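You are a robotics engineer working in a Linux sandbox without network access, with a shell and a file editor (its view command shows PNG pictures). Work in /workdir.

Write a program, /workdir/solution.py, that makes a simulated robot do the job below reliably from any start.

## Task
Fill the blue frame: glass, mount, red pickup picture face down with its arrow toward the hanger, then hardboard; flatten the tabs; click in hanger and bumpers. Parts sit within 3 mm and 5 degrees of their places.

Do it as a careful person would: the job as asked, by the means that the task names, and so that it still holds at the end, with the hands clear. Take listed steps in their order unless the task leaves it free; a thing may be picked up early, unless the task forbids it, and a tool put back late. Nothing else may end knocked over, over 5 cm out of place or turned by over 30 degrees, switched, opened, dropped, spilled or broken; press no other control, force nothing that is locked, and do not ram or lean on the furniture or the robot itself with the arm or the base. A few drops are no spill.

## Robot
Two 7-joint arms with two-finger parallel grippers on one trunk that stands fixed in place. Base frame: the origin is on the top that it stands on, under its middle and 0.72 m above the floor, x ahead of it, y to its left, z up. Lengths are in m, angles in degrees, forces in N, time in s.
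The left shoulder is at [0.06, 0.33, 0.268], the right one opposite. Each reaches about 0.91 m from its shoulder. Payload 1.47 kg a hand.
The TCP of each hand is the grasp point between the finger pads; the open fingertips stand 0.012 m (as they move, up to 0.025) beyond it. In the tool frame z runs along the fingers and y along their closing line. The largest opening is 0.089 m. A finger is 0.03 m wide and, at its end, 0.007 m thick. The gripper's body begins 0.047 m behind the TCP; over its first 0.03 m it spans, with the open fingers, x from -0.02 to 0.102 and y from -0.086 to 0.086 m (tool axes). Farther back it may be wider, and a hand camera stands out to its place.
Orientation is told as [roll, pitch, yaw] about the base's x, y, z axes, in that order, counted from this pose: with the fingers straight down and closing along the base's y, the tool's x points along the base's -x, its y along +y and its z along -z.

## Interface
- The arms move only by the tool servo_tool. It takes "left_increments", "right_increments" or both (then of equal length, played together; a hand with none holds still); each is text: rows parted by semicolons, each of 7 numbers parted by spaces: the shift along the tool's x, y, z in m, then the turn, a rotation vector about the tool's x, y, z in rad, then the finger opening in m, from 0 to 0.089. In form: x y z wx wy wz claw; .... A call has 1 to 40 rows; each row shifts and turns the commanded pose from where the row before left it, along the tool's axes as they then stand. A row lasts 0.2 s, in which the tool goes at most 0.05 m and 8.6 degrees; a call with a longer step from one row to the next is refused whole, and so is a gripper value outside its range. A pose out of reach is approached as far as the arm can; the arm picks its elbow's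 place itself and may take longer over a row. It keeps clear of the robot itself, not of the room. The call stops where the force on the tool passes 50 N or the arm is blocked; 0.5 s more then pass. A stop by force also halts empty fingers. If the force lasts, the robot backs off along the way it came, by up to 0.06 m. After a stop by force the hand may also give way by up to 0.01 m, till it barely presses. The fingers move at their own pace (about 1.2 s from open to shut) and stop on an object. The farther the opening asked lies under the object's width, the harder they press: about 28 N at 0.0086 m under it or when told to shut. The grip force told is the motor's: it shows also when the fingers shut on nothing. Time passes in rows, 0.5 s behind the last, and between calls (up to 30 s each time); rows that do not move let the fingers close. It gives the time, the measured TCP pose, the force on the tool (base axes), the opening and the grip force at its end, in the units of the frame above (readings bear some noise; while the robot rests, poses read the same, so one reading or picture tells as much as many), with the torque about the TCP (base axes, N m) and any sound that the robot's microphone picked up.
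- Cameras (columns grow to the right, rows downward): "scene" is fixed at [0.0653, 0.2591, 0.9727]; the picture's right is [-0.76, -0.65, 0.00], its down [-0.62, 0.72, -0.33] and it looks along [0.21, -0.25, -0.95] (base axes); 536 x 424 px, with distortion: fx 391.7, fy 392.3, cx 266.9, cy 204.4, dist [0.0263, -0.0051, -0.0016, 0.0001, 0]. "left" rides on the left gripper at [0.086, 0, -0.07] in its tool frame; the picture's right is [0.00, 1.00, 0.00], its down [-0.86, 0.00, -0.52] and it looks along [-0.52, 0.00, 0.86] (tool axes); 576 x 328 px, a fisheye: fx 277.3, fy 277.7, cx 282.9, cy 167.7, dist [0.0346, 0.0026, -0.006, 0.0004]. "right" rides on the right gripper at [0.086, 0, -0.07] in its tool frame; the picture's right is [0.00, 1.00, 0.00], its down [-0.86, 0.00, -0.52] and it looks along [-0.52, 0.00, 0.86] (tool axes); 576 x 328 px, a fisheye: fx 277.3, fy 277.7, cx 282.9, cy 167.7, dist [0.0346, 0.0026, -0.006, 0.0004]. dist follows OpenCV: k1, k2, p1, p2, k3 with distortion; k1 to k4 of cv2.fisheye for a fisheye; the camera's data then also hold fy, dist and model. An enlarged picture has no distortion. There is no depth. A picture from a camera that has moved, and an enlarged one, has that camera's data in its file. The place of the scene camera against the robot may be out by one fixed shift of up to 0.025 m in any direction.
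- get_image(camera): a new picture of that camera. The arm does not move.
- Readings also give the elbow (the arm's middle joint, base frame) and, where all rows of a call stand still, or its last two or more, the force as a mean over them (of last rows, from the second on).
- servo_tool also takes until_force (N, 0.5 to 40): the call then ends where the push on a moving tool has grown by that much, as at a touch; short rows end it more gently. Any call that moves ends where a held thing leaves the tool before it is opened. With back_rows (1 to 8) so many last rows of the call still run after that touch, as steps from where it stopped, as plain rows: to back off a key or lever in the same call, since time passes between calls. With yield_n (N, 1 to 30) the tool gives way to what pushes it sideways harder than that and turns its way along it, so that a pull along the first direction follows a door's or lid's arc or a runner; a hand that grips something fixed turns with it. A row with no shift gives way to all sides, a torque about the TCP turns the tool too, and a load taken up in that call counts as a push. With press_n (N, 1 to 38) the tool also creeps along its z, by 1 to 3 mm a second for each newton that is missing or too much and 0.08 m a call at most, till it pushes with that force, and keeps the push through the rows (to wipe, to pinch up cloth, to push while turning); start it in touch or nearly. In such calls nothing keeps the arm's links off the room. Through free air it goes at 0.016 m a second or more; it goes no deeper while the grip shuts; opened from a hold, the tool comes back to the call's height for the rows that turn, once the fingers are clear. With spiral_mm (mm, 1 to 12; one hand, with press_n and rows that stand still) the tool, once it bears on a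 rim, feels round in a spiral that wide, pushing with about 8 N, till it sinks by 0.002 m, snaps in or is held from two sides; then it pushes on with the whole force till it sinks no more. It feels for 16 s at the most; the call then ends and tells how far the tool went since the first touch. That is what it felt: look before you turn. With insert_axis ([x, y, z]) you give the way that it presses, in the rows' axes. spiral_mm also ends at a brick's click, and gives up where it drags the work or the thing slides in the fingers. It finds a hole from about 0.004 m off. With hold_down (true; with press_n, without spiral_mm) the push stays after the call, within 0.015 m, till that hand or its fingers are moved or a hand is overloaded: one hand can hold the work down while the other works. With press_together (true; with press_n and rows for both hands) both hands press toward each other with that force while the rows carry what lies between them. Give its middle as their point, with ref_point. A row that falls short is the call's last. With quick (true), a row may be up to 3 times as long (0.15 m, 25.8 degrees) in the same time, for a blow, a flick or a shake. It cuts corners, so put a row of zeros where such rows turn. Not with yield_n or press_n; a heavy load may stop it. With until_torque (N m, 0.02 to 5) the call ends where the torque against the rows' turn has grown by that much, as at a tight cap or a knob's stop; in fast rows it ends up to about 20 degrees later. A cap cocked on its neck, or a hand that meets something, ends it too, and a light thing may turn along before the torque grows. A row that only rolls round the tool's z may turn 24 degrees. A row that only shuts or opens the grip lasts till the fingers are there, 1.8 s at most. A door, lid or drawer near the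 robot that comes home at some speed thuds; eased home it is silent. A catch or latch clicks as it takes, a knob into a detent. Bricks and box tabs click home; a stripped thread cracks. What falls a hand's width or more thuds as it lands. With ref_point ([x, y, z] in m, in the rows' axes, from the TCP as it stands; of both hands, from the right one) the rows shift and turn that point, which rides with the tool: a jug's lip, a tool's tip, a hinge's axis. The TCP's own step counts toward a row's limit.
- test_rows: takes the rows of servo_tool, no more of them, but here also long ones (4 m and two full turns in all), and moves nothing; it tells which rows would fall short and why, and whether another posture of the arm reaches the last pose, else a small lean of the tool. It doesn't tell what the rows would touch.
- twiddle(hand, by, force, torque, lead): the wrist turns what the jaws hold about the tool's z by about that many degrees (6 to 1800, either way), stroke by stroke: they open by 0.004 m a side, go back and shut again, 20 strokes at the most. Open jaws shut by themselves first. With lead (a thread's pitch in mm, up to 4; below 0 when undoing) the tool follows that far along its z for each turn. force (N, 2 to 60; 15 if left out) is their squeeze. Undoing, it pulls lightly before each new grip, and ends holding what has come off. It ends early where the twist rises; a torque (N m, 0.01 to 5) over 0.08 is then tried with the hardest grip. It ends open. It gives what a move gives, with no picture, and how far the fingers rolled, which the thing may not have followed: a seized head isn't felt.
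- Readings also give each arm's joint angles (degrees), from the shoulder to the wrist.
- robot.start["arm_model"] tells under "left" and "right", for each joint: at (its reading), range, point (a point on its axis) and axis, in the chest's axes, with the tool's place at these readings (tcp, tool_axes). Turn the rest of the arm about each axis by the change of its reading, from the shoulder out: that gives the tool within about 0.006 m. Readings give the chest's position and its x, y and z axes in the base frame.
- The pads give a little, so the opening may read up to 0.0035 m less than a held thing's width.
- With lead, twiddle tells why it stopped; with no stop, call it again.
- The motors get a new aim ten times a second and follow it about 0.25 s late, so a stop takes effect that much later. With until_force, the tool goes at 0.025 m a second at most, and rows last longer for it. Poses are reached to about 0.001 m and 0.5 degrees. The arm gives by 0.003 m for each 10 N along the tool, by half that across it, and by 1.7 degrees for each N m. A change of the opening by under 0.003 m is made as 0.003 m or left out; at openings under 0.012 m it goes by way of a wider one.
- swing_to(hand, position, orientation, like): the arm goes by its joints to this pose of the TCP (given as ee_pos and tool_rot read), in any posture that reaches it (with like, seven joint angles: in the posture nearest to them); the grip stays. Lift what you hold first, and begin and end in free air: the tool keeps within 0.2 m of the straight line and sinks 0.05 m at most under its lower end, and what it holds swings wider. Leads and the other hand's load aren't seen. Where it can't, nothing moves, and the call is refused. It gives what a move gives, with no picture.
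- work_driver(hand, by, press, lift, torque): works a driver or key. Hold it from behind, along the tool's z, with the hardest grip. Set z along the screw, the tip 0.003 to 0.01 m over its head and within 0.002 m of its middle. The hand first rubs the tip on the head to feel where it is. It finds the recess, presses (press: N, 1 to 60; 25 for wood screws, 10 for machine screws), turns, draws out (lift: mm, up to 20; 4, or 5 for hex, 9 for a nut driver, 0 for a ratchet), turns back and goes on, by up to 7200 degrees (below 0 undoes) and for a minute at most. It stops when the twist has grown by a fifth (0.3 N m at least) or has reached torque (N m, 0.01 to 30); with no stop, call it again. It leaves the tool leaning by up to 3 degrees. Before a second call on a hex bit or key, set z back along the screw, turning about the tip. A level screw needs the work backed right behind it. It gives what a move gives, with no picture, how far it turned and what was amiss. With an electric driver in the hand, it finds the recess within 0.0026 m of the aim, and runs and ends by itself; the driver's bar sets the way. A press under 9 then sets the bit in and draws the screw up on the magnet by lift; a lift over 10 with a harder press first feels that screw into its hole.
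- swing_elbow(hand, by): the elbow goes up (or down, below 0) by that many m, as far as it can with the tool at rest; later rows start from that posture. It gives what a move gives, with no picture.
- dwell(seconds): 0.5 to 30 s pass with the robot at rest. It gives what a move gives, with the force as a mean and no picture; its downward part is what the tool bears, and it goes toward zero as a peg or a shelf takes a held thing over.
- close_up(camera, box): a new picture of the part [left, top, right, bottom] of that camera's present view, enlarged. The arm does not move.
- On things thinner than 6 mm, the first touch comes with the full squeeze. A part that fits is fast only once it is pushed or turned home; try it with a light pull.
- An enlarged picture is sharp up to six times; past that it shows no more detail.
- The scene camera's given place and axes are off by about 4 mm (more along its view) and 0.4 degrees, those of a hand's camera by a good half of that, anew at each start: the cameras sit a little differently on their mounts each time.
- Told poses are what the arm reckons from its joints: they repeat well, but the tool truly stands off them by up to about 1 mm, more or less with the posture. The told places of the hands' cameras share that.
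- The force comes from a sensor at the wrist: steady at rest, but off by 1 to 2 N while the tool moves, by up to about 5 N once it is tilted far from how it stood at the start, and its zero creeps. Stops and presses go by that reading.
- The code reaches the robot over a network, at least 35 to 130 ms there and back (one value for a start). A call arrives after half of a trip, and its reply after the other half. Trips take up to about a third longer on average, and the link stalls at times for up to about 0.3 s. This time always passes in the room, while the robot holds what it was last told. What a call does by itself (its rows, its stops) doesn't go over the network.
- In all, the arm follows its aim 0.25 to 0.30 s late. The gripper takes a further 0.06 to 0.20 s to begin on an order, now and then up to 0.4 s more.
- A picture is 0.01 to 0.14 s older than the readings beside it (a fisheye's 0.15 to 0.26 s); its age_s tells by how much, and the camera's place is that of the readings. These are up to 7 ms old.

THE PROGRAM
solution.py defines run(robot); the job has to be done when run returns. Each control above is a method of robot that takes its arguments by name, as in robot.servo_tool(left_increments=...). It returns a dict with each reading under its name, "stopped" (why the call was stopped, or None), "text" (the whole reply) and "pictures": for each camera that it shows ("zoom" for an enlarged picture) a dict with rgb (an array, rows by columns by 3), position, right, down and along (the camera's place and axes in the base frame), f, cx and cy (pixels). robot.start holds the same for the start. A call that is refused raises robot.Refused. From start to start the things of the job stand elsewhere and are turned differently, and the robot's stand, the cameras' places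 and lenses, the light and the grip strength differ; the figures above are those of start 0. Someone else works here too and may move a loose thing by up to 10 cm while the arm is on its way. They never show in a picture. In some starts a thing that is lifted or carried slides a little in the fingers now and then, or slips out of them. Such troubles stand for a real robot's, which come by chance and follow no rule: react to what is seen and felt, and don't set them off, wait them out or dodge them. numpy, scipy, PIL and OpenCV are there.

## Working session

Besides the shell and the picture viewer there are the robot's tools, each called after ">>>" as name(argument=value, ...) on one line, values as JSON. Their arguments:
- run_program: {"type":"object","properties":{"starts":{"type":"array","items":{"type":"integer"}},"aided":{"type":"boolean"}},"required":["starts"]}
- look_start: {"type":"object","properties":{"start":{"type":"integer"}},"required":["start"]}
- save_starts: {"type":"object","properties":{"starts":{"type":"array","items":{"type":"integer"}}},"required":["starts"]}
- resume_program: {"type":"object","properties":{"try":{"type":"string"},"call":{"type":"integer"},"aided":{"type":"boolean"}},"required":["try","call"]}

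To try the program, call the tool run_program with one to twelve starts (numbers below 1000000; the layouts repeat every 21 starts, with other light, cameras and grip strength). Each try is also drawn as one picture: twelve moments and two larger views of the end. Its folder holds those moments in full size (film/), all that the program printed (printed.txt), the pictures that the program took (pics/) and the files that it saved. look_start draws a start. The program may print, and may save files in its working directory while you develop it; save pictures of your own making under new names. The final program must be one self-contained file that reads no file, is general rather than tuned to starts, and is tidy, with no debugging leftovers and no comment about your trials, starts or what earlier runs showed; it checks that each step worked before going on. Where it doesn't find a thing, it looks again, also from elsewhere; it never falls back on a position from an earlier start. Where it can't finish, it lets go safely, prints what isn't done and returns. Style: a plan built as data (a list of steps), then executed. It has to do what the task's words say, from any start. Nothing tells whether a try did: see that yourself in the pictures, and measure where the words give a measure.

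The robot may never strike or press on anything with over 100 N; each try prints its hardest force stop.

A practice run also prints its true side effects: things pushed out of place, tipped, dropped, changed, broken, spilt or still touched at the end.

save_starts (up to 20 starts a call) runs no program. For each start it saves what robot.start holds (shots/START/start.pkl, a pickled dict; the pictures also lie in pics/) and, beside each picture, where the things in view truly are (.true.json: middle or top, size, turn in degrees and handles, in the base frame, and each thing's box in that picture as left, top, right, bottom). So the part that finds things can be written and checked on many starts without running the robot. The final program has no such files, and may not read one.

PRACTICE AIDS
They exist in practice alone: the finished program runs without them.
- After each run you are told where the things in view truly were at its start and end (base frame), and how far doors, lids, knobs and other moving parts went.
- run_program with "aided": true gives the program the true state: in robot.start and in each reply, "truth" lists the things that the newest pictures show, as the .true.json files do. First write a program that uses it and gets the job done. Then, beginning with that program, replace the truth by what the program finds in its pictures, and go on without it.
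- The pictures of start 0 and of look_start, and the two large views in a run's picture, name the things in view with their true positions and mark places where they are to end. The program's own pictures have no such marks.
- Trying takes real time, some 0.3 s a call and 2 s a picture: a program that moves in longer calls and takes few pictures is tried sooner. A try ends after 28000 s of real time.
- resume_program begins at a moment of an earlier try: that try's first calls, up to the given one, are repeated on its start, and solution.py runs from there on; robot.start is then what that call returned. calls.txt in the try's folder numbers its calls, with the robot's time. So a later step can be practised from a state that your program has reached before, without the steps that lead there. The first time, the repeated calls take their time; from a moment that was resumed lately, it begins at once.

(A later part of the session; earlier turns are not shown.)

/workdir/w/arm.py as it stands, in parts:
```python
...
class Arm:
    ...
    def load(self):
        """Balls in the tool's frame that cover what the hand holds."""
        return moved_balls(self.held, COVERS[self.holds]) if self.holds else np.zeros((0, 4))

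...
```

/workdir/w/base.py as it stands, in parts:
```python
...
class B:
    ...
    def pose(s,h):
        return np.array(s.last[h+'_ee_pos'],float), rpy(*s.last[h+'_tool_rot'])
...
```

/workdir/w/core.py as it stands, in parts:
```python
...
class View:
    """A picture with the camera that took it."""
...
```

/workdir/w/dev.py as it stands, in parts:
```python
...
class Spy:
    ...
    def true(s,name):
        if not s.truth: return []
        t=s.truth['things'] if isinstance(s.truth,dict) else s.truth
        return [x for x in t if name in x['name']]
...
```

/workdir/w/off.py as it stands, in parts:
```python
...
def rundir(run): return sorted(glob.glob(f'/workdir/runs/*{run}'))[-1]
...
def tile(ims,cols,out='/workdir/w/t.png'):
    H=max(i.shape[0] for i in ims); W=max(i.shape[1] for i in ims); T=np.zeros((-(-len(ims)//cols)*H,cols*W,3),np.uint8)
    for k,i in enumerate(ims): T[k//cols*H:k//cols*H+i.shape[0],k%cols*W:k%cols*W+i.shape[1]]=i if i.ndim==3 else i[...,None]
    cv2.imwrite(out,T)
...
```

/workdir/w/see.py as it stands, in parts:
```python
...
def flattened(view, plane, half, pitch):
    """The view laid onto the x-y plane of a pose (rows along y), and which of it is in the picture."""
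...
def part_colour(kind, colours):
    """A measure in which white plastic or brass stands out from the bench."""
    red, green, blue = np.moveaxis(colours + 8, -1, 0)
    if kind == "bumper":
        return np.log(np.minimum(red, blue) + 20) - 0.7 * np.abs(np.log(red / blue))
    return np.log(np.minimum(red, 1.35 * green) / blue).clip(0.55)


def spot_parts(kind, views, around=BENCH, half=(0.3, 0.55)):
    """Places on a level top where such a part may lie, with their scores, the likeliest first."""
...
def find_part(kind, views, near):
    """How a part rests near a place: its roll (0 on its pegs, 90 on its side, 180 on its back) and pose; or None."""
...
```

```bash
cd /workdir; cat w/dev.py w/main_dev.py w/build.py w/off.py w/mock.py w/sm.py w/lg.sh w/pk.py; ls runs | tail -20
```

```text
ARM_MODEL = {'left': {'at': [61.67, -30.41, -24.45, 125.7, -12.21, 82.55, -138.11], 'range': [[-175.0, 175.0], [-116.0, 118.0], [-175.0, 175.0], [-3.0, 181.0], [-175.0, 175.0], [-95.0, 178.0], [-175.0, 175.0]], 'point': [[0.06, 0.33, 0.0], [0.06, 0.33, 0.0], [-0.0104, 0.4605, 0.2527], [0.0283, 0.4346, 0.2769], [0.2995, 0.2136, 0.3078], [0.2995, 0.2136, 0.3078], [0.3562, 0.1629, 0.2109]], 'axis': [[0.0, 0.0, -1.0], [0.8802, 0.4745, 0.0], [0.2402, -0.4455, -0.8625], [0.6319, 0.7462, -0.2095], [-0.7386, 0.6617, 0.1291], [0.6673, 0.7448, 0.0002], [-0.0005, 0.0002, 1.0]], 'slides': [False, False, False, False, False, False, False], 'tcp': [0.3562, 0.1628, 0.0611], 'tool_axes': [[-1.0, -0.0005, -0.0005], [-0.0005, 1.0, -0.0002], [0.0005, -0.0002, -1.0]]}, 'right': {'at': [63.31, -22.95, -24.49, 122.5, -9.52, 78.78, -137.59], 'range': [[-175.0, 175.0], [-116.0, 118.0], [-175.0, 175.0], [-3.0, 181.0], [-175.0, 175.0], [-95.0, 178.0], [-175.0, 175.0]], 'point': [[0.06, -0.33, 0.0], [0.06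, -0.33, 0.0], [0.0087, -0.4321, 0.2698], [0.0479, -0.4025, 0.2885], [0.3154, -0.1753, 0.2965], [0.3154, -0.1753, 0.2965], [0.3715, -0.1241, 0.1994]], 'axis': [[0.0, 0.0, 1.0], [-0.8935, 0.4491, 0.0], [-0.1751, -0.3484, 0.9208], [-0.6417, 0.7497, 0.1616], [0.7238, 0.6617, -0.1954], [-0.6748, 0.738, -0.0006], [-0.0002, -0.001, -1.0]], 'slides': [False, False, False, False, False, False, False], 'tcp': [0.3715, -0.1242, 0.0496], 'tool_axes': [[-1.0, -0.0005, 0.0002], [-0.0005, 1.0, -0.001], [-0.0002, -0.001, -1.0]]}}
import pickle,os,traceback,functools
np.set_printoptions(precision=2, suppress=True, linewidth=200)
LOG=open('log.txt','w',buffering=1)
def log(*a): print(*a,file=LOG)
def six(T): return np.r_[T[:3,3]*1000,np.degrees(rotvec(T[:3,:3]))]
class Spy:
    def __init__(s, robot, verbose=True):
        s.r=robot; s.start=dict(robot.start); s.Refused=robot.Refused; s.n=0; s.last=robot.start; s.truth=robot.start.get('truth'); s.verbose=verbose; s.tag=''
        s.start.setdefault('arm_model',ARM_MODEL)
        if 'left' not in (s.start.get('pictures') or {}) or 'right' not in s.start['pictures']:
            s.start['pictures']={h:robot.get_image(camera=h)['pictures'][h] for h in('left','right')}; s.n=2
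        pickle.dump(s.start,open('start.pkl','wb'))
    def __getattr__(s,name):
        f=getattr(s.r,name)
        def call(**kw):
            try: r=f(**kw)
            except s.Refused as e:
                log('REFUSED',name,{k:v for k,v in kw.items() if 'incre' not in k},str(e)[:300]); raise
            s.n+=1
            if 'truth' in r: s.truth=r['truth']
            if 'left_ee_pos' in r:
                s.last=r
                if s.verbose:
                  for h in ('left','right'):
                    if h+'_increments' in kw or kw.get('hand')==h or (name=='dwell'):
                        extra={k:v for k,v in kw.items() if 'incre' not in k and k not in('hand','position','orientation','like')}
                        odd={k:v for k,v in r.items() if k not in('stopped','text','t','truth','pictures','stops so far') and not k.startswith(('left','right','chest','stopped in'))}
                        st=r['stopped'] or ''
                        if 'as much as was asked' in st: st='TOUCH'
                        log('#%d %.0f %s %s'%(s.n,r['t'],name[:2],h[0]),np.array(r[h+'_ee_pos'])*1000,np.round(r[h+'_tool_rot']).astype(int),'F',np.array(r[h+'_contact_force']),'w',round(r[h+'_grip_width']*1000,1),'q',np.round(r[h+'_joint angles']).astype(int),extra or '',st,odd or '')
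            if name=='test_rows' and 'fall short' in r['text']: log('#%d'%s.n,'TEST',r['text'][r['text'].find('('):][:150])
            if name in('get_image','close_up'):
                p=list(r['pictures'].values())[0]
                pickle.dump(dict(pic=p,tag=s.tag,camera=kw['camera'],read={k:v for k,v in s.last.items() if k not in('pictures','truth')},truth=r.get('truth')),open('p%03d.pkl'%s.n,'wb'))
                if s.verbose: log('#%d'%s.n,'pic',kw['camera'],kw.get('box',''),s.tag)
            return r
        return call
    def true(s,name):
        if not s.truth: return []
        t=s.truth['things'] if isinstance(s.truth,dict) else s.truth
        return [x for x in t if name in x['name']]
    def say(s,*names):
        for n in names:
            for x in s.true(n): log('   TRUE',x['name'],x['centre'],x.get('yaw'),x.get('tilt'),x.get('foot_top_z'),x.get('now',''))


def dump(job):
    d={k:v for k,v in job.__dict__.items() if k not in('robot','readings','left','right','arms','lenses','bases','views')}
    d['_arms']=[{k:getattr(a,k) for k in('correction','holds','held','opening')} for a in job.arms]
    return d
def run(robot):
    robot=Spy(robot); job=Job(robot); first=0
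    if RESUME:
        import base64
        first,d=pickle.loads(base64.b64decode(RESUME))
        for a,s in zip(job.arms,d.pop('_arms')): a.__dict__.update(s)
        job.__dict__.update(d)
    for k,(name,*step) in enumerate(PLAN):
        if k<first: continue
        log('STEP',k,name,'call',robot.n,'t',robot.last['t']); robot.tag=name
        pickle.dump((k,dump(job)),open('state%02d.pkl'%k,'wb'))
        try: bad=job.attempt(*step)
        except Exception as e:
            log(traceback.format_exc()); bad=repr(e)
        if bad: print('FAILED',name,bad); break
    log('END calls',robot.n)
# build.py [RUN STEP] : development build, optionally resuming at a step of a run
import sys,base64,glob,re,os
src=''.join(open(f'/workdir/w/{f}.py').read() for f in ('core','see','arm','job','parts','final','dev'))
res=None
if len(sys.argv)>2:
    d=sorted(glob.glob(f'/workdir/runs/*{sys.argv[1]}'))[-1]; k=int(sys.argv[2])
    res=base64.b64encode(open(f'{d}/state{k:02d}.pkl','rb').read()).decode()
    L=open(d+'/log.txt').read().split('\n'); l=[l for l in L if l.startswith(f'STEP {k} ')][0]
    n=int(re.search(r'call (\d+)',l).group(1))
    end=[l for l in L if l.startswith('END calls')]
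    total=len(open(d+'/calls.txt').read().strip().split('\n'))
    off=total-int(end[0].split()[2]) if end else int(os.environ.get('OFF',0))
    print(os.path.basename(d),l.strip(),'=> resume call',n+off)
src+=f'\nRESUME={res!r}\n'+open(os.environ.get('MAIN','/workdir/w/main_dev.py')).read()
open('/workdir/solution.py','w').write(src); compile(src,'s','exec')
import glob,pickle,sys,os
for _f in ('core','see','arm')+tuple(os.environ.get('MORE','').split()): exec(compile(open(f'/workdir/w/{_f}.py').read(),_f,'exec'))
np.set_printoptions(precision=2, suppress=True, linewidth=200)
def rundir(run): return sorted(glob.glob(f'/workdir/runs/*{run}'))[-1]
def load(run,n=None):
    out=[]
    for f in sorted(glob.glob(rundir(run)+'/p[0-9]*.pkl'),key=lambda f:int(os.path.basename(f)[1:-4])):
        k=int(os.path.basename(f)[1:-4])
        if n is not None and k not in n: continue
        d=pickle.load(open(f,'rb')); d['n']=k
        if d['camera']!='scene':
            r=d['read']; h=d['camera']
            d['tool']=pose(r[h+'_ee_pos'],Rotation.from_euler('xyz',r[h+'_tool_rot'],degrees=True).as_matrix()@TOOL_DOWN)
        out.append(d)
    return out
def six(T): return np.r_[T[:3,3]*1000,np.degrees(rotvec(T[:3,:3]))]
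def things(d):
    t=d['truth']; return (t['things'] if isinstance(t,dict) else t) or []
def known(P):
    k={}
    for d in P:
        for t in things(d): k[(t['name'],tuple(np.round(t['centre'],2)))]=t
    return list(k.values())
def draw(view,shape=None,at=None,blockers=(),size=None,G=.75):
    im=np.ascontiguousarray((255*(view.rgb[:,:,::-1]/255.)**G).astype(np.uint8))
    for s,a in (shape if isinstance(shape,list) else [(shape,at)] if shape else []):
        for p in view.project(s.edges(a,view,blockers)[0]): cv2.circle(im,tuple(np.round(p*16).astype(int)),16,(0,0,255),-1,cv2.LINE_AA,4)
    return im if size is None else cv2.resize(im,None,fx=size/im.shape[1],fy=size/im.shape[1],interpolation=cv2.INTER_AREA)
def tile(ims,cols,out='/workdir/w/t.png'):
    H=max(i.shape[0] for i in ims); W=max(i.shape[1] for i in ims); T=np.zeros((-(-len(ims)//cols)*H,cols*W,3),np.uint8)
    for k,i in enumerate(ims): T[k//cols*H:k//cols*H+i.shape[0],k%cols*W:k%cols*W+i.shape[1]]=i if i.ndim==3 else i[...,None]
    cv2.imwrite(out,T)
DATA=['018_start0','018_start8']+['019_start%d'%s for s in (11,16,17,19,23,26)]
# kinematic stand-in for the robot, for planning tests
import os; os.environ['MORE']='job parts final'
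exec(open('/workdir/w/off.py').read())
QUIET=True
def log(*a):
    if not QUIET: print(*a)
class Refused(Exception): pass
class Mock:
    Refused=Refused
    def __init__(s,start,read=None):
        s.start=dict(start); s.tag=''; s.n=0
        if read: s.start.update(read)
        s.r={k:v for k,v in s.start.items() if k!='pictures'}; s.r['stopped']=None
        s.ch={h:Chain(start['arm_model'][h],pose(start['chest position'],np.array(start['chest axes']).T)) for h in('left','right')}
        for h in s.ch: s.set(h,np.array(s.r[h+'_joint angles'],float))
        s.start.update(s.r)
    def set(s,h,q,T=None):
        T=s.ch[h].forward(q)[0] if T is None else T
        s.r=dict(s.r); s.r[h+'_joint angles']=q; s.r[h+'_ee_pos']=T[:3,3].copy(); s.r[h+'_tool_rot']=Rotation.from_matrix(T[:3,:3]@TOOL_DOWN.T).as_euler('xyz',degrees=True); s.r['T'+h]=T
    def say(s,*a): pass
    def swing_to(s,hand,position,orientation,like):
        T=pose(position,Rotation.from_euler('xyz',orientation,degrees=True).as_matrix()@TOOL_DOWN); s.n+=1
        s.set(hand,np.array(like),T); s.r['stopped']=None; return s.r
    def test_rows(s,**k): return {'text':'ok'}
    def servo_tool(s,**k):
        s.n+=1
        for h in s.ch:
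            if h+'_increments' in k:
                T=s.r['T'+h]; path=[]
                for row in k[h+'_increments'].split(';'):
                    v=np.array(row.split(),float); T=T@nudge(v); path.append(T)
                q=s.ch[h].follow(s.r[h+'_joint angles'],path)
                if q is None: s.r=dict(s.r,stopped='fell short (mock)'); return s.r
                s.set(h,q[-1],T); s.r[h+'_grip_width']=v[6]
        s.r['stopped']=None; return s.r
def restore(job,run,k):
    _,d=pickle.load(open(rundir(run)+'/state%02d.pkl'%k,'rb'))
    for a,s in zip(job.arms,d.pop('_arms')): a.__dict__.update(s)
    job.__dict__.update(d)
def shot(n): return pickle.load(open(f'/workdir/shots/{n}/start.pkl','rb'))
def why(a,joints,opening,spare=(),other=None):
    boxes={n:b for n,b in a.cell.things.items() if n not in spare}
    upper,lower,tips=a.bulk(joints,opening); partner=np.vstack(a.other.bulk(*(other or (a.other.joints,a.other.opening)))[:2])
    links,outer=np.vstack([upper,lower]),np.vstack([lower,tips])
    g=dict(low=(lower[:,2]-lower[:,3]).min()-CLUTTER,body=box_gap(np.vstack([upper,outer]),ROBOT_BODY)-.006,bases=ball_gap(outer,a.cell.bases)-.006,sh=ball_gap(outer[2:],upper[-1:]),partner=ball_gap(np.vstack([upper,outer]),partner)-.004,
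      side=-1 if ((np.abs(links[:,1])+links[:,3]>0.58)&(links[:,2]-links[:,3]<0.42)).any() else 1)
    for n,b in boxes.items(): g['L'+n]=box_gap(links,[b])-.008; g['T'+n]=box_gap(tips,[b])-.004
    return {k:round(float(v)*1000,1) for k,v in g.items() if v<0}
# sm.py RUNPREFIX : troubles and statistics
import sys,glob,re,collections
for d in sorted(glob.glob(f'/workdir/runs/{sys.argv[1]}*'),key=lambda d:int(d.split('start')[1])):
    L=open(d+'/log.txt').read().split('\n'); step=''; out=[]; pegs=[]; stands=collections.Counter()
    for l in L:
        if l.startswith('STEP'): step=l.split()[1]
        if l.startswith(('TROUBLE','LOST','Traceback','NOTE')): out.append(f'  [{step}] '+l[:170])
        if l.startswith('PEG'): stands['p'+step]+=1
        if l.startswith('STAND'): stands['s'+step]+=1
        if l.startswith('#') and re.search(r"w [\d.]+ q \[[^]]*\] (\{[^}]*\})? *[a-zA-Z]{2}",l) and 'TOUCH' not in l: out.append(f'  [{step}] STOP '+l.split()[0]+' '+re.sub(r'.* q \[[^]]*\]','',l)[:130])
    print(d.split('/')[-1],'reached',step,{k:v for k,v in stands.items() if v>1}); print('\n'.join(dict.fromkeys(out))) if out else 0
#!/bin/bash
# lg.sh RUN [pattern] : the log's notes (no pattern) or its matching lines
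R=$(ls -d /workdir/runs/*$1 | tail -1)
if [ -z "$2" ]; then grep -v -E '^#|^  File|^    |^Traceback' $R/log.txt; else sed 's/ q \[[^]]*\]//' $R/log.txt | sed -n "$2"; fi | sed -E 's/ +/ /g; s/array//g; s/np.float64//g' | cut -c1-${W:-240}
# pk.py run cols scale n1 n2 ... -> w/t.png
import sys,pickle,numpy as np,cv2,os,glob
run=sys.argv[1]
run=sorted(glob.glob(f'/workdir/runs/*{run}'))[-1]
cols=int(sys.argv[2]); S=float(sys.argv[3]); ims=[]
ns=sys.argv[4:]
if not ns: ns=[os.path.basename(f)[1:-4] for f in sorted(glob.glob(run+'/p[0-9]*.pkl'))]
for n in ns:
    im=pickle.load(open(f'{run}/p{int(n):03d}.pkl','rb'))['pic']['rgb'][:,:,::-1]
    im=(255*(im/255.)**float(os.environ.get('G',0.75))).astype(np.uint8)
    im=cv2.resize(im,None,fx=S,fy=S,interpolation=cv2.INTER_AREA)
    cv2.putText(im,str(n),(4,14),0,0.5,(0,255,255),1); ims.append(im)
H=max(i.shape[0] for i in ims); W=max(i.shape[1] for i in ims)
rows=-(-len(ims)//cols); T=np.zeros((rows*H,cols*W,3),np.uint8)
for k,i in enumerate(ims): T[k//cols*H:k//cols*H+i.shape[0],k%cols*W:k%cols*W+i.shape[1]]=i
cv2.imwrite('/workdir/w/t.png',T)
019_start23
019_start26
020_start1
020_start2
021_start0
022_start0
023_start0
024_start0
025_start0
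026_start0
027_start4
028_start4
029_start4
030_start0
030_start1
030_start11
030_start16
030_start17
030_start3
030_start8
```

```bash
cd /workdir; cp -r w w_030; w/lg.sh 030_start3 | tail -30; grep -n "STEP 10" -A40 runs/030_start3/log.txt | grep pic
```

```text
TABS [0.23, 0.23, 0.02, 0.01, 0.03, 0.03]
TAB 3 (0, 0, 0) 20 -0.7 [-4. -5.2 26.7]
TAB 1 (0, 0, 0) 20 -0.0 [-4. -4. 28.2]
TAB 2 (0, 0, 0) 20 -0.4 [-2.8 -3.2 27.2]
TABS [0.2, 1.61, 1.95, 2.08, 0.04, 0.04]
TAB 5 (0, 0, 0) 20 -0.4 [-5.1 4.9 27.1]
TAB 4 (0, 0, 0) 20 -0.6 [-3.9 4.3 28.2]
TAB 0 (0, 0, 0) 20 -0.1 [-2.7 3. 27. ]
TABS [1.48, 1.59, 1.95, 2.05, 2.07, 1.76]
 TRUE far right steel tab [0.239, 0.06, 0.019] None None None -0.0
 TRUE far left steel tab [0.239, -0.04, 0.019] None None None -0.0
 TRUE right steel tab [0.298, 0.094, 0.019] None None None -0.0
 TRUE left steel tab [0.298, -0.074, 0.019] None None None -0.0
 TRUE near right steel tab [0.357, 0.06, 0.019] None None None -0.0
 TRUE near left steel tab [0.357, -0.04, 0.019] None None None -0.0
 TRUE blue frame [0.298, 0.01, 0.011] 90.0 0 [0.002, 0.02] 
STEP 10 click in the hanger call 294 t 498.8
REFUSED swing_to {'hand': 'right', 'position': [0.1766808634641664, -0.29368086346416644, 0.09001402371511213], 'orientation': [0.0, -45.0, 135.0], 'like': [-18.57853063200932, -20.192049673967347, 0.0, 167.12223988948006, 18.94523093334928
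REFUSED swing_to {'hand': 'right', 'position': [0.16684111390421064, -0.26827022702984166, 0.1443058455227887], 'orientation': [0.0, -29.999999999999993, 150.0], 'like': [0.7175231007055926, -49.66902256702921, -0.4043420921806691, 169.8814
FOUND hanger 90 [ 119.35 -234.09 6.08] 106 {0: 29, 90: 34, 180: 25}
TROUBLE no hanger is where one seemed to be call 304 ['click_in', 'fetch_part', 'pick_part']
SPOTS bumper [([380, -147, 0], 0.87), ([426, -143, 0], 0.86), ([178, 38, 0], 0.82), ([292, -309, 0], 0.8), ([227, -238, 0], 0.43), ([163, -486, 0], 0.33)]
SPOTS hanger [([130, -248, 0], 0.08), ([306, 171, 0], 0.07), ([15, -142, 0], 0.05)]
REFUSED swing_to {'hand': 'right', 'position': [0.1766808634641664, -0.29468086346416644, 0.09001402371511213], 'orientation': [0.0, -45.0, 135.0], 'like': [-18.8052563695947, -20.112487911714993, 0.0, 167.0519921200608, 18.786216392820137,
REFUSED swing_to {'hand': 'right', 'position': [0.16684111390421064, -0.26927022702984166, 0.1443058455227887], 'orientation': [0.0, -29.999999999999993, 150.0], 'like': [0.4380869623918535, -49.66408777515673, -0.40195861475545136, 169.867
FOUND hanger 90 [ 121.86 -242.72 6.13] 106 {0: 37, 90: 47, 180: 38}
TROUBLE no hanger is where one seemed to be call 332 ['click_in', 'fetch_part', 'pick_part']
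TROUBLE the right hand finds no free way call 341 ['click_in', 'fetch_part', 'pick_part', 'list_parts', 'survey', 'look', 'approach']
TROUBLE the right hand finds no free way call 351 ['click_in', 'fetch_part', 'pick_part', 'list_parts', 'survey', 'look', 'approach']
END calls 351
328-#298 pic right [222, 62, 340, 180] click in the hanger
332-#300 pic right [224, 63, 341, 181] click in the hanger
335-#304 pic right [223, 62, 342, 180] click in the hanger
337-TROUBLE no hanger is where one seemed to be call 304 ['click_in', 'fetch_part', 'pick_part']
340-#307 pic left [135, 0, 431, 296] click in the hanger
342-#309 pic left [135, 0, 431, 295] click in the hanger
344-#311 pic left [135, 0, 431, 296] click in the hanger
346-#313 pic left [135, 0, 431, 296] click in the hanger
348-#315 pic right [132, 0, 433, 301] click in the hanger
350-#317 pic right [132, 0, 433, 301] click in the hanger
352-#319 pic right [133, 0, 434, 301] click in the hanger
354-#321 pic right [133, 0, 434, 301] click in the hanger
360-#326 pic right [222, 62, 341, 180] click in the hanger
364-#328 pic right [223, 62, 341, 180] click in the hanger
```

```bash
cd /workdir; python w/pk.py 030_start3 3 0.6 298 300 304 326 328 332; grep -i hanger shots/3/pics/*scene.true.json | head -3; python - <<'E'
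import json
d=json.load(open('/workdir/shots/3/pics/000_scene.true.json'))
t=d['things'] if isinstance(d,dict) else d
for x in t: print(x['name'],x.get('centre'),x.get('size'),x.get('yaw'),x.get('tilt'))
E
```

```text
{"time_s": 0.0, "things": [{"name": "blue frame", "centre": [0.295, 0.01, 0.011], "size": [0.226, 0.176, 0.018], "yaw": 90.0, "tilt": 0, "foot_top_z": [0.002, 0.02], "box": [218, 101, 368, 227]}, {"name": "glass pane", "centre": [0.332, 0.285, 0.069], "size": [0.18, 0.13, 0.002], "yaw": 90.0, "tilt": 90, "foot_top_z": [0.004, 0.134], "box": [62, 82, 191, 125]}, {"name": "window mount", "centre": [0.294, 0.285, 0.069], "size": [0.18, 0.13, 0.002], "yaw": 90.0, "tilt": 90, "foot_top_z": [0.004, 0.134], "box": [56, 106, 187, 147]}, {"name": "red pickup picture", "centre": [0.256, 0.285, 0.069], "size": [0.18, 0.13, 0.001], "yaw": 90.0, "tilt": 90, "foot_top_z": [0.004, 0.134], "box": [51, 132, 183, 169]}, {"name": "small hardboard back", "centre": [0.218, 0.285, 0.069], "size": [0.18, 0.13, 0.003], "yaw": 90.0, "tilt": 90, "foot_top_z": [0.004, 0.134], "box": [46, 156, 179, 190]}, {"name": "wall bumper", "centre": [0.18, 0.037, 0.008], "size": [0.014, 0.014, 0.015], "yaw": -172.0, "tilt": 0, "foot_top_z": [0.0, 0.015], "box": [261, 224, 269, 233]}, {"name": "wall bumper", "centre": [0.424, -0.144, 0.008], "size": [0.014, 0.014, 0.015], "yaw": -40.0, "tilt": 0, "foot_top_z": [0.0, 0.015], "box": [390, 102, 399, 111]}, {"name": "wall bumper", "centre": [0.379, -0.148, 0.008], "size": [0.014, 0.014, 0.015], "yaw": -78.0, "tilt": 0, "foot_top_z": [0.0, 0.015], "box": [388, 128, 398, 137]}, {"name": "wall bumper", "centre": [0.292, -0.309, 0.008], "size": [0.014, 0.014, 0.015], "yaw": -168.0, "tilt": 0, "foot_top_z": [0.0, 0.015], "box": [474, 194, 484, 203]}, {"name":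 "brass hanger", "centre": [0.127, -0.254, 0.006], "size": [0.044, 0.012, 0.015], "yaw": 106.0, "tilt": 90, "foot_top_z": [0.0, 0.012], "box": [417, 284, 446, 296]}, {"name": "left steel tab", "centre": [0.295, -0.083, 0.026], "handles": [[0.295, -0.084, 0.032]], "moves": "turns", "axis": [1.0, 0.0, 0.0], "pivot": [0.295, -0.081, 0.019], "now": 100.0, "shut_open": [0.0, 100.0]}, {"name": "right steel tab", "centre": [0.295, 0.103, 0.026], "handles": [[0.295, 0.104, 0.032]], "moves": "turns", "axis": [-1.0, 0.0, 0.0], "pivot": [0.295, 0.102, 0.019], "now": 100.0, "shut_open": [0.0, 100.0]}]}
blue frame [0.295, 0.01, 0.011] [0.226, 0.176, 0.018] 90.0 0
glass pane [0.332, 0.285, 0.069] [0.18, 0.13, 0.002] 90.0 90
window mount [0.294, 0.285, 0.069] [0.18, 0.13, 0.002] 90.0 90
red pickup picture [0.256, 0.285, 0.069] [0.18, 0.13, 0.001] 90.0 90
small hardboard back [0.218, 0.285, 0.069] [0.18, 0.13, 0.003] 90.0 90
wall bumper [0.18, 0.037, 0.008] [0.014, 0.014, 0.015] -172.0 0
wall bumper [0.424, -0.144, 0.008] [0.014, 0.014, 0.015] -40.0 0
wall bumper [0.379, -0.148, 0.008] [0.014, 0.014, 0.015] -78.0 0
wall bumper [0.292, -0.309, 0.008] [0.014, 0.014, 0.015] -168.0 0
brass hanger [0.127, -0.254, 0.006] [0.044, 0.012, 0.015] 106.0 90
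left steel tab [0.295, -0.083, 0.026] None None None
right steel tab [0.295, 0.103, 0.026] None None None
```

View /workdir/w/t.png

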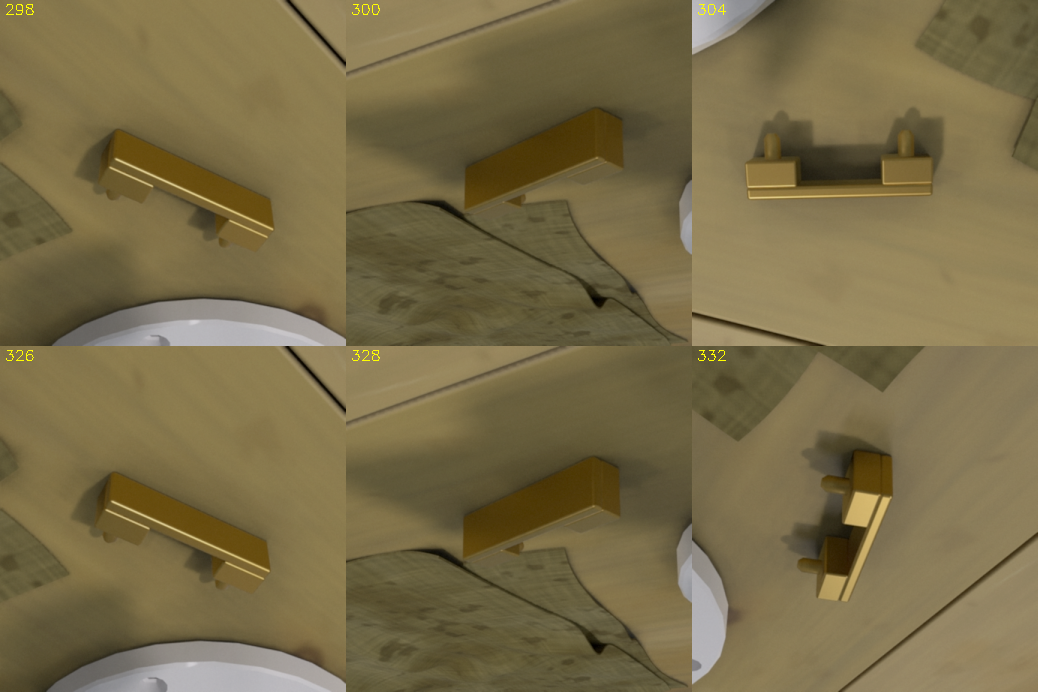

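```bash
cd /workdir; cat > w/y1.py <<'E'
exec(open('/workdir/w/mock.py').read())
QUIET=False
import time
run='030_start3'
_,d=pickle.load(open(rundir(run)+'/state10.pkl','rb'))
cor=dict(zip(('left','right'),[a['correction'] for a in d['_arms']]))
print(d['spots'])
for ns in ([298,300,304],[326,328,332]):
    P=load(run,ns); views=[View(p['pic'],cor[p['camera']]) for p in P]
    near=np.array([0.130,-0.247,0])
    print([(np.round(s[0]*1000),round(float(s[1]),3)) for s in spot_parts('hanger',views,pose(near),(0.035,0.035))])
    t=time.time(); find_part('hanger',views,near); print(time.time()-t)
ims=[]
for v in views:
    c,seen,pts=flattened(v,pose(near+Z*.009),(0.035,0.035),0.001)
    m=part_colour('hanger',c); ims+= [cv2.resize(c[...,::-1].astype(np.uint8),None,fx=4,fy=4),cv2.resize(np.clip((m-0.5)*150,0,255).astype(np.uint8)*seen,None,fx=4,fy=4)]
tile(ims,6)
E
python w/y1.py
```

```text
{'bumper': [array([0.18, 0.04, 0.  ]), array([ 0.29, -0.31,  0.  ]), array([ 0.38, -0.15,  0.  ]), array([ 0.43, -0.15,  0.  ])], 'hanger': [array([ 0.13, -0.25,  0.  ])]}
[(array([ 133., -248.,    0.]), 0.319)]
FOUND hanger 90 [ 125.12 -253.79    6.15] 106 {0: 59, 90: 116, 180: 67}
10.064767599105835
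[(array([ 133., -248.,    0.]), 0.32)]
FOUND hanger 90 [ 125.19 -254.09    6.06] 106 {0: 59, 90: 114, 180: 60}
11.294759750366211
```

View /workdir/w/t.png

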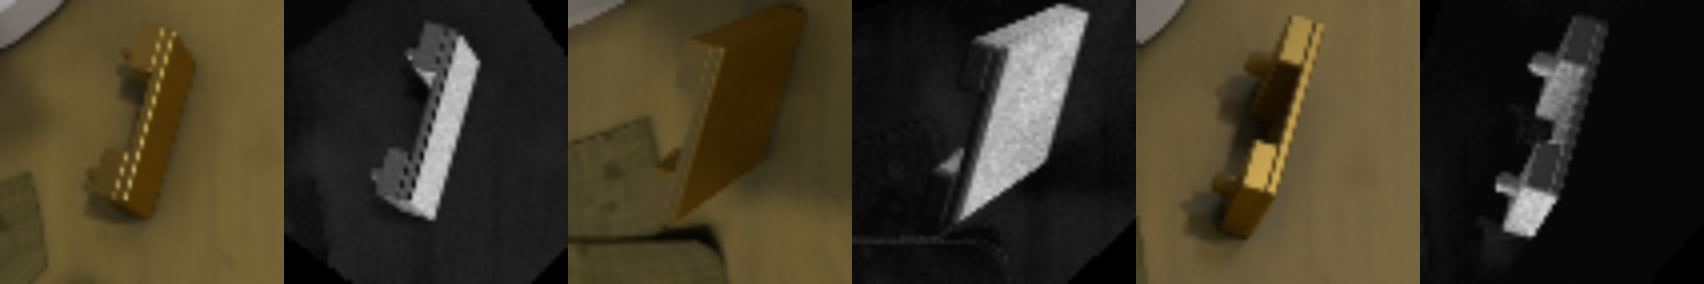

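```bash
cd /workdir; w/lg.sh 030_start11 | sed -n '/STEP 9/,/STEP 11/p' | cut -c1-150; python w/sm.py 030
```

```text
STEP 9 flatten the tabs call 172 t 291.1
TABS [0.01, 0.05, 0.04, 0.2, 0.22, 0.02]
TAB 0 (0, 0, 0) 20 -0.2 [-3.1 -2.8 28.3]
TAB 4 (0, 0, 0) 20 -0.2 [-1. -1.4 26.4]
TAB 5 (0, 0, 0) 20 0.0 [-0.2 -1.1 28.2]
TABS [2.16, 0.04, 0.04, 0.22, 1.63, 1.87]
TAB 2 (0, 0, 0) 20 0.5 [-3.9 3.7 26.5]
TAB 1 (0, 0, 0) 20 -0.3 [-2.9 2.2 27.3]
TAB 3 (0, 0, 0) 20 0.5 [-1.9 1.8 28.4]
TABS [2.17, 2.0, 1.81, 1.4, 1.63, 1.85]
 TRUE near left steel tab [0.283, 0.011, 0.02] None None None -0.0
 TRUE near right steel tab [0.284, -0.089, 0.019] None None None -0.0
 TRUE left steel tab [0.342, 0.046, 0.019] None None None -0.0
 TRUE right steel tab [0.344, -0.122, 0.018] None None None -0.0
 TRUE far left steel tab [0.401, 0.012, 0.018] None None None -0.0
 TRUE far right steel tab [0.402, -0.088, 0.018] None None None -0.0
 TRUE blue frame [0.343, -0.038, 0.011] -89.0 1 [0.0, 0.022] 
STEP 10 click in the hanger call 283 t 452.6
FOUND hanger 0 [ 254.94 -249.62 12.53] 139 {0: 98, 90: 57, 180: 63}
HOVER right hanger 81 [ 1.8 0.5 0. 0. 0. -0.19]
DOWN [ 0.58 -0.85 -1.22 0.24 -0.1 -0.21]
WIDTH 12.0
HELD hanger 0.65 59 [ 0.12 -0. -0. 0. -0.2 -0. ]
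HOLE [-0.72 0.97 0. ]
HELD hanger 0.74 73 [-0.18 0. 0. 0. 0.03 -0. ]
LEVEL -2.1
PEG [-0.1 0.7] 2.4 5.4 sight 52
TOP 0.3
PRESS 30 [ -7.8 -12.4 31.6] 1
STEP 11 click in the bumper 1 call 328 t 518.3
030_start0 reached 10 {}
  [10] STOP #360   stopped in row 6 (left hand): the force on the tool passed its limit at 53 N (the readings are from after the stop); the command
  [10] TROUBLE the left hand pushed too hard call 360 ['click_in', 'press_home', 'bear_down']
  [10] TROUBLE the frame is not to be seen call 426 ['click_in', 'insert', 'see_frame']
  [10] TROUBLE the frame is not to be seen call 436 ['click_in', 'insert', 'see_frame']
  [10] TROUBLE the frame is not to be seen call 446 ['click_in', 'insert', 'see_frame']
030_start1 reached 15 {}
030_start3 reached 10 {'s5': 3}
  [6] TROUBLE the right hand finds no free way call 85 ['lay_sheet', 'fetch_sheet', 'park', 'approach']
  [7] TROUBLE the right hand finds no free way call 119 ['lay_sheet', 'fetch_sheet', 'park', 'approach']
  [10] TROUBLE no hanger is where one seemed to be call 304 ['click_in', 'fetch_part', 'pick_part']
  [10] TROUBLE no hanger is where one seemed to be call 332 ['click_in', 'fetch_part', 'pick_part']
  [10] TROUBLE the right hand finds no free way call 341 ['click_in', 'fetch_part', 'pick_part', 'list_parts', 'survey', 'look', 'approach']
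  [10] TROUBLE the right hand finds no free way call 351 ['click_in', 'fetch_part', 'pick_part', 'list_parts', 'survey', 'look', 'approach']
030_start8 reached 9 {}
  [9] TROUBLE not all tabs lie flat call 305 ['flatten_tabs', 'require']
  [9] TROUBLE not all tabs lie flat call 338 ['flatten_tabs', 'require']
  [9] TROUBLE not all tabs lie flat call 371 ['flatten_tabs', 'require']
  [9] TROUBLE not all tabs lie flat call 404 ['flatten_tabs', 'require']
030_start11 reached 15 {}
030_start16 reached 15 {}
  [7] TROUBLE the right hand finds no free way call 115 ['lay_sheet', 'fetch_sheet', 'park', 'approach']
  [8] TROUBLE the right hand finds no free way call 151 ['lay_sheet', 'fetch_sheet', 'park', 'approach']
030_start17 reached 14 {}
  [12] TROUBLE the fingers did not close on the bumper call 414 ['click_in', 'fetch_part', 'pick_part', 'with_either_arm', '<lambda>', 'take']
  [14] TROUBLE the bumper is out of the fingers' reach call 572 ['click_in', 'fetch_part', 'pick_part']
  [14] TROUBLE the bumper is out of the fingers' reach call 638 ['click_in', 'fetch_part', 'pick_part']
  [14] STOP #693  {'until_force': 3.0} stopped in row 6 (right hand): the force on the tool passed its limit at 50 N (the readings are from after t
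  [14] TROUBLE the right hand was stopped: stopped in row 6 (right hand): the force on the tool passed its limit at 50 N (the readings are from after the stop); the commanded po
  [14] TROUBLE the bumper is out of the fingers' reach call 757 ['click_in', 'fetch_part', 'pick_part']
```

```bash
cd /workdir; W=170 w/lg.sh 030_start11 '/STEP 9/,/STEP 10/p' | grep -v TRUE | head -75
```

```text
STEP 9 flatten the tabs call 172 t 291.1
#173 292 se l [281.7 -37.3 175.5] [ 0 0 91] F [ 0.3 -0.3 -0.4] w 0.0 
#174 295 sw l [429.8 380.1 330.6] [ 0 0 180] F [ 0.4 -0.3 -0.2] w 0.0 
#175 297 sw r [294.2 -37.1 223.8] [ 0 20 180] F [ 0.6 -0.5 0.1] w 88.7 
#176 pic right [138, 0, 424, 286] flatten the tabs
TABS [0.01, 0.05, 0.04, 0.2, 0.22, 0.02]
#177 300 se r [294. -37.1 224.5] [ 0 20 180] F [ 0.2 -0.2 0. ] w 0.0 
#178 302 sw r [ 333.6 -101.3 93.1] [-20 0 180] F [-0.3 -0.2 0.4] w 0.0 
#180 303 se r [ 334. -100.2 54.6] [-20 0 180] F [ 0.2 -0.5 0.5] w 0.0 
#181 306 se r [ 333.8 -100.2 40.9] [-20 0 180] F [ 0. -0.2 1.1] w 0.0 {'until_force': 3.0} TOUCH 
#182 308 se r [334.2 -99.9 39.6] [ -20 0 -180] F [-6.9 -5.5 27.1] w 0.0 {'press_n': 28, 'insert_axis': [0.0017453283658983084, 0.34037903178548, 0.9402866948700668], 'hol
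#183 311 sw l [249.1 19.7 80.4] [ 0 1 -90] F [ 0.2 -0.4 -0.4] w 0.0 
#185 313 se l [248.9 20. 55.5] [ 0 1 -90] F [ 0.3 -0.4 0. ] w 0.0 
#186 316 se l [277.4 20.3 56.1] [ 0 1 -90] F [ 0.4 -0.3 -0.4] w 0.0 
#187 317 se l [277. 19.9 53.6] [ 0 1 -90] F [ 0.2 -0.5 -0.2] w 0.0 {'until_force': 3.0} TOUCH 
#188 318 se l [277.7 19.7 50.1] [ 0 0 -90] F [ 0.5 -0.2 4.2] w 0.0 
#189 320 se l [278.3 20.1 46.5] [ 0 0 -89] F [ 1.3 -0.3 4.2] w 0.0 
#190 321 se l [278.5 19.8 44.4] [ 0 0 -89] F [ 0.4 2.2 10.1] w 0.0 
#191 322 se l [278.6 19.7 44.3] [ 0 0 -89] F [-1. 4.2 15.3] w 0.0 
#192 322 se l [278.7 19.7 44.1] [ 0 0 -89] F [-1.6 5.1 17.4] w 0.0 
#193 324 se l [276.4 21.8 55.7] [ 0 1 -90] F [-0.1 -0.4 -0.3] w 0.0 
#194 326 se l [276.8 22. 44.3] [ 0 0 -89] F [ 0.2 -0.1 0.2] w 0.0 {'until_force': 2.5} TOUCH 
TAB 0 (0, 0, 0) 20 -0.2 [-3.1 -2.8 28.3]
#195 326 se l [276. 20.8 55.3] [ 0 1 -90] F [ 0.2 -0.6 -0.3] w 0.0 
#196 327 se l [276.3 20.9 79.9] [ 0 1 -90] F [ 0.1 -0.2 -0.9] w 0.0 
#197 332 sw l [417.5 21.6 79.4] [ 0 0 91] F [ 0.1 -0.4 -0.3] w 0.0 
#199 333 se l [416.7 22.4 53.6] [ 0 0 91] F [ 0.2 -0.3 -0.1] w 0.0 
#200 336 se l [388.7 22.2 55. ] [ 0 0 91] F [ 0.4 -0.3 -0.3] w 0.0 
#201 338 se l [389. 21.7 52.4] [ 0 0 91] F [ 0.6 -0.2 -0.1] w 0.0 {'until_force': 3.0} TOUCH 
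#202 339 se l [388.8 21.6 49.2] [ 0 0 91] F [ 0. -0.5 4. ] w 0.0 
#203 340 se l [388.5 21.5 44.3] [ 0 0 91] F [-0.6 -0.6 3.7] w 0.0 
#204 341 se l [388.6 21.5 43.2] [ 0 0 91] F [-2.7 1.9 10.3] w 0.0 
#205 342 se l [388.8 21.4 43.1] [ 0 0 91] F [-5.2 4.3 17.1] w 0.0 
#206 343 se l [387.7 23.2 54.2] [ 0 0 91] F [-0.1 -0.2 -0.6] w 0.0 
#207 345 se l [387.4 22.9 43.4] [ 0 0 91] F [ 0.2 -0.3 0. ] w 0.0 {'until_force': 2.5} TOUCH 
TAB 4 (0, 0, 0) 20 -0.2 [-1. -1.4 26.4]
#208 346 se l [389.2 22.2 54.6] [ 0 0 91] F [ 0.2 -0.5 -0.4] w 0.0 
#209 347 se l [388.8 22.6 78.4] [ 0 0 91] F [ 0.3 -0.2 -0.4] w 0.0 
#210 350 sw l [322.8 71.1 79.8] [ 0 0 -179] F [ 0.3 -0.4 -0.6] w 0.0 
#212 351 se l [323.1 71.5 55.6] [ 0 0 -179] F [ 0.3 -0.3 -0.1] w 0.0 
#213 354 se l [323.3 43.2 55.9] [ 0 0 -179] F [ 0.2 -0.2 -0.4] w 0.0 
#214 355 se l [323.8 43.1 52. ] [ 0 0 -179] F [ 0.2 -0.2 -0.3] w 0.0 {'until_force': 3.0} TOUCH 
#215 357 se l [323.9 41.9 48.9] [ 0 0 -179] F [ 0.4 -1.1 4.1] w 0.0 
#216 358 se l [323.8 41.5 44.6] [ 0 0 -179] F [ 0. -2.2 4.1] w 0.0 
#217 359 se l [324. 41.6 43.8] [ 0 0 -179] F [-2.7 0.6 12.2] w 0.0 
#218 360 se l [324. 41.6 43.7] [ 0 0 -179] F [-4.6 2.3 17.3] w 0.0 
#219 361 se l [322. 43.8 55.5] [ 0 0 -179] F [ 0.3 -0.3 -0.3] w 0.0 
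#220 363 se l [322.6 43.6 44.3] [ 0 0 -179] F [ 0.1 -0.4 0. ] w 0.0 {'until_force': 2.5} TOUCH 
TAB 5 (0, 0, 0) 20 0.0 [-0.2 -1.1 28.2]
#221 364 se l [323.5 44.3 54.5] [ 0 0 -179] F [ 0.2 -0.3 -0.5] w 0.0 
#222 365 se l [323.6 43.7 79.1] [ 0 0 -179] F [ 0.1 -0.4 -0.4] w 0.0 
#223 366 se r [ 333.1 -101. 88. ] [-20 0 180] F [-0.3 -0.4 0.1] w 0.0 
#224 368 sw l [429.5 379.5 330.5] [ 0 0 180] F [ 0.1 -0.2 -0.4] w 0.0 
#225 370 se r [ 333.4 -100.7 87.9] [-20 0 180] F [-0.3 -0.6 0.4] w 87.6 
#226 373 sw r [292.7 -37. 224.4] [ 0 20 -180] F [ 0.2 -0.4 0. ] w 87.6 
#227 pic right [138, 0, 424, 286] flatten the tabs
TABS [2.16, 0.04, 0.04, 0.22, 1.63, 1.87]
#228 376 sw r [ 430.3 -379.8 330.2] [ 0 0 180] F [0.1 0.1 0. ] w 87.6 
#229 378 se r [ 430.4 -379.4 330.1] [ 0 0 -180] F [0. 0.2 0.1] w 0.0 
#230 380 sw l [338.5 26.9 93.4] [ 20 0 180] F [ 0.2 -0.2 -0.1] w 0.0 
#232 381 se l [338.4 27.9 55.9] [ 20 0 180] F [ 0.1 -0.5 0. ] w 0.0 
#233 383 se l [338.2 27.3 42. ] [ 20 0 180] F [ 0.2 -0.4 1. ] w 0.0 {'until_force': 3.0} TOUCH 
#234 385 se l [338.7 27.2 40.5] [ 20 0 180] F [-9. 7. 28.7] w 0.0 {'press_n': 28, 'insert_axis': [-0.003490651415223732, -0.343657600893153, 0.9390885308111583], 'hold_do
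#235 389 sw r [ 330.9 -144.7 78.2] [0 0 1] F [ 0.2 -0.4 0.6] w 0.0 
#237 390 se r [ 330.5 -145.2 53.1] [0 0 1] F [-0.6 -0.4 -0.1] w 0.0 
#238 393 se r [ 330.2 -116.6 54.1] [0 0 1] F [ 0.5 -0.4 0. ] w 0.0 
#239 394 se r [ 330.6 -116.5 52.6] [0 0 1] F [ 0.3 -0.8 0. ] w 0.0 {'until_force': 3.0} TOUCH 
#240 396 se r [ 331.5 -116.1 50.4] [0 0 1] F [-2. -0.3 6.7] w 0.0 
#241 396 se r [ 331.8 -115.1 47.6] [0 0 1] F [-1.2 -0.3 8.7] w 0.0 
#242 398 se r [ 331.9 -115. 44.4] [0 0 1] F [-2.2 1.2 8.5] w 0.0 
#243 398 se r [ 332. -114.9 42.3] [0 0 1] F [-2.6 -0.3 11.3] w 0.0 
#244 400 se r [ 332.1 -115. 42.2] [0 0 1] F [-3.5 -2.2 17.9] w 0.0 
#245 400 se r [ 329.7 -117.5 53.9] [0 0 1] F [ 0.3 -0.7 -0.2] w 0.0 
#246 403 se r [ 330.5 -116.9 43.6] [0 0 1] F [-0.3 -0.7 0.4] w 0.0 {'until_force': 2.5} TOUCH 
TAB 2 (0, 0, 0) 20 0.5 [-3.9 3.7 26.5]
```

```bash
cd /workdir; W=130 w/lg.sh 030_start11 '/^TAB 2/,/STEP 10/p' | grep -v TRUE | head -50; grep -E "^(CAL|INHAND)" runs/030_start11/log.txt | cut -c1-200
```

```text
TAB 2 (0, 0, 0) 20 0.5 [-3.9 3.7 26.5]
#247 403 se r [ 329.8 -117.8 54. ] [1 0 1] F [ 0. -0.2 -0.1] w 0.0 
#248 404 se r [ 329.4 -118.5 77.5] [1 0 1] F [ 0. -0.5 0. ] w 0.0 
#249 407 sw r [255. -77.9 79. ] [ 0 0 -89] F [ 0.2 -0.5 0.5] w 0.0 
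#251 408 se r [255.3 -78. 54.1] [ 0 0 -89] F [ 0.4 -0.5 0.5] w 0.0 
#252 412 se r [283.7 -77.3 54.9] [ 0 0 -89] F [-0.1 -0.5 0. ] w 0.0 
#253 413 se r [283.3 -77.1 54.4] [ 0 0 -89] F [-1.1 -0.3 1.3] w 0.0 {'until_force': 3.0} TOUCH 
#254 414 se r [284.2 -76.9 51.6] [ 0 0 -89] F [-1.4 -2.1 7.2] w 0.0 
#255 415 se r [285.3 -76.6 48. ] [ 0 0 -89] F [ 0.8 -2. 7.8] w 0.0 
#256 416 se r [285.9 -76.5 44.9] [ 0 0 -89] F [ 1.8 -1.6 8.2] w 0.0 
#257 417 se r [286.1 -76.7 43.2] [ 0 0 -89] F [ 1.7 -3.5 13.4] w 0.0 
#258 418 se r [286.1 -76.7 43.1] [ 0 0 -89] F [-0.2 -4.9 18.9] w 0.0 
#259 419 se r [282.9 -78.9 53.8] [ 0 0 -89] F [ 0.4 -0.3 0.5] w 0.0 
#260 421 se r [282.9 -77.9 43.5] [ 0 0 -89] F [ 0.3 -0.3 0.8] w 0.0 {'until_force': 2.5} TOUCH 
TAB 1 (0, 0, 0) 20 -0.3 [-2.9 2.2 27.3]
#261 422 se r [282.8 -77.2 54.6] [ 0 1 -89] F [-0.1 -0.1 0.6] w 0.0 
#262 423 se r [282.4 -77.9 79.1] [ -1 0 -89] F [-0.6 -0.4 0.6] w 0.0 
#263 424 se r [282.5 -77.3 178.9] [ -1 0 -89] F [-0.4 -0.4 0.1] w 0.0 
#264 428 sw r [423.6 -75.7 77.5] [ 1 -1 91] F [-0.1 -0.1 0.4] w 0.0 
#266 429 se r [423. -76.2 52.6] [ 1 -1 91] F [ 0.3 -0.1 0.6] w 0.0 
#267 433 se r [394.8 -75.8 54. ] [ 0 -1 91] F [ 0.3 -0.4 0.2] w 0.0 
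#268 434 se r [395. -75.9 53. ] [ 1 -1 91] F [ 0.2 -0.8 0.7] w 0.0 {'until_force': 3.0} TOUCH 
#269 435 se r [397.7 -75.3 52.2] [ 0 -1 91] F [ 1.2 -1.2 7.8] w 0.0 
#270 436 se r [396.7 -75.2 48. ] [ 0 -1 91] F [-0.7 -1.4 8. ] w 0.0 
#271 437 se r [395.6 -74.9 43.5] [ 0 0 91] F [-1.6 -0.7 7.9] w 0.0 
#272 438 se r [395.7 -75. 42.1] [ 0 0 91] F [-2.8 -2.7 13.4] w 0.0 
#273 439 se r [395.8 -74.9 42. ] [ 0 0 91] F [-4.7 -3.3 17.7] w 0.0 
#274 440 se r [395.9 -74.9 42. ] [ 0 0 91] F [-4.5 -3.3 17.8] w 0.0 
#275 441 se r [394.8 -76.9 53.9] [ 0 0 91] F [-0.4 -0.2 0.3] w 0.0 
#276 443 se r [394.7 -76.2 43.4] [ 0 0 91] F [ 0.3 -0.4 0.6] w 0.0 {'until_force': 2.5} TOUCH 
TAB 3 (0, 0, 0) 20 0.5 [-1.9 1.8 28.4]
#277 444 se r [394.1 -76.7 53.4] [ 0 0 91] F [-0.1 -0.4 0. ] w 0.0 
#278 444 se r [394.3 -76.7 77.9] [ 0 0 91] F [ 0.3 -0.7 0.2] w 0.0 
#279 446 se l [337.7 27.6 86. ] [ 20 0 180] F [ 0.2 -0.3 -0.2] w 0.0 
#280 449 sw l [430.2 379.6 330.4] [ 0 0 180] F [ 0.3 -0.5 -0.2] w 0.0 
#281 451 se r [394.6 -77.1 77.7] [ 0 0 91] F [ 0. -0.2 0.1] w 88.3 
#282 453 sw r [297.5 -35.6 224.2] [ 0 20 -180] F [ 0.1 -0.5 -0.2] w 88.3 
#283 pic right [137, 0, 423, 286] flatten the tabs
TABS [2.17, 2.0, 1.81, 1.4, 1.63, 1.85]
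STEP 10 click in the hanger call 283 t 452.6
CAL right [333.09 -37.27  19.98   0.72   0.2   90.71] [ 2.55  1.62 -0.08 -0.09 -0.08  0.18] True [5, 6, 5, 6, 6]
CAL left [333.46 -37.21  19.98   0.7    0.05  90.72] [ 3.22 -1.01 -3.01  0.05  0.13  0.18] True [5, 6, 5, 6, 6]
INHAND glass 0.67 [-0.17 -0.15 -0.27  0.    0.4  -0.  ] [-0.15  0.54  0.    0.    0.   -0.03]
INHAND mount 0.94 [-0.4   0.04  0.38 -0.    0.16 -0.09] [ 0.31 -0.59  0.01  0.    0.   -0.  ]
INHAND picture 0.91 [-0.67  0.1   0.56  0.    0.25 -0.  ] [-0.33 -0.58  0.01  0.    0.    0.12]
INHAND hardboard 0.78 [ 0.13  0.01 -0.56 -0.    0.26 -0.09] [-0.06  0.21 -0.   -0.   -0.   -0.  ]
```

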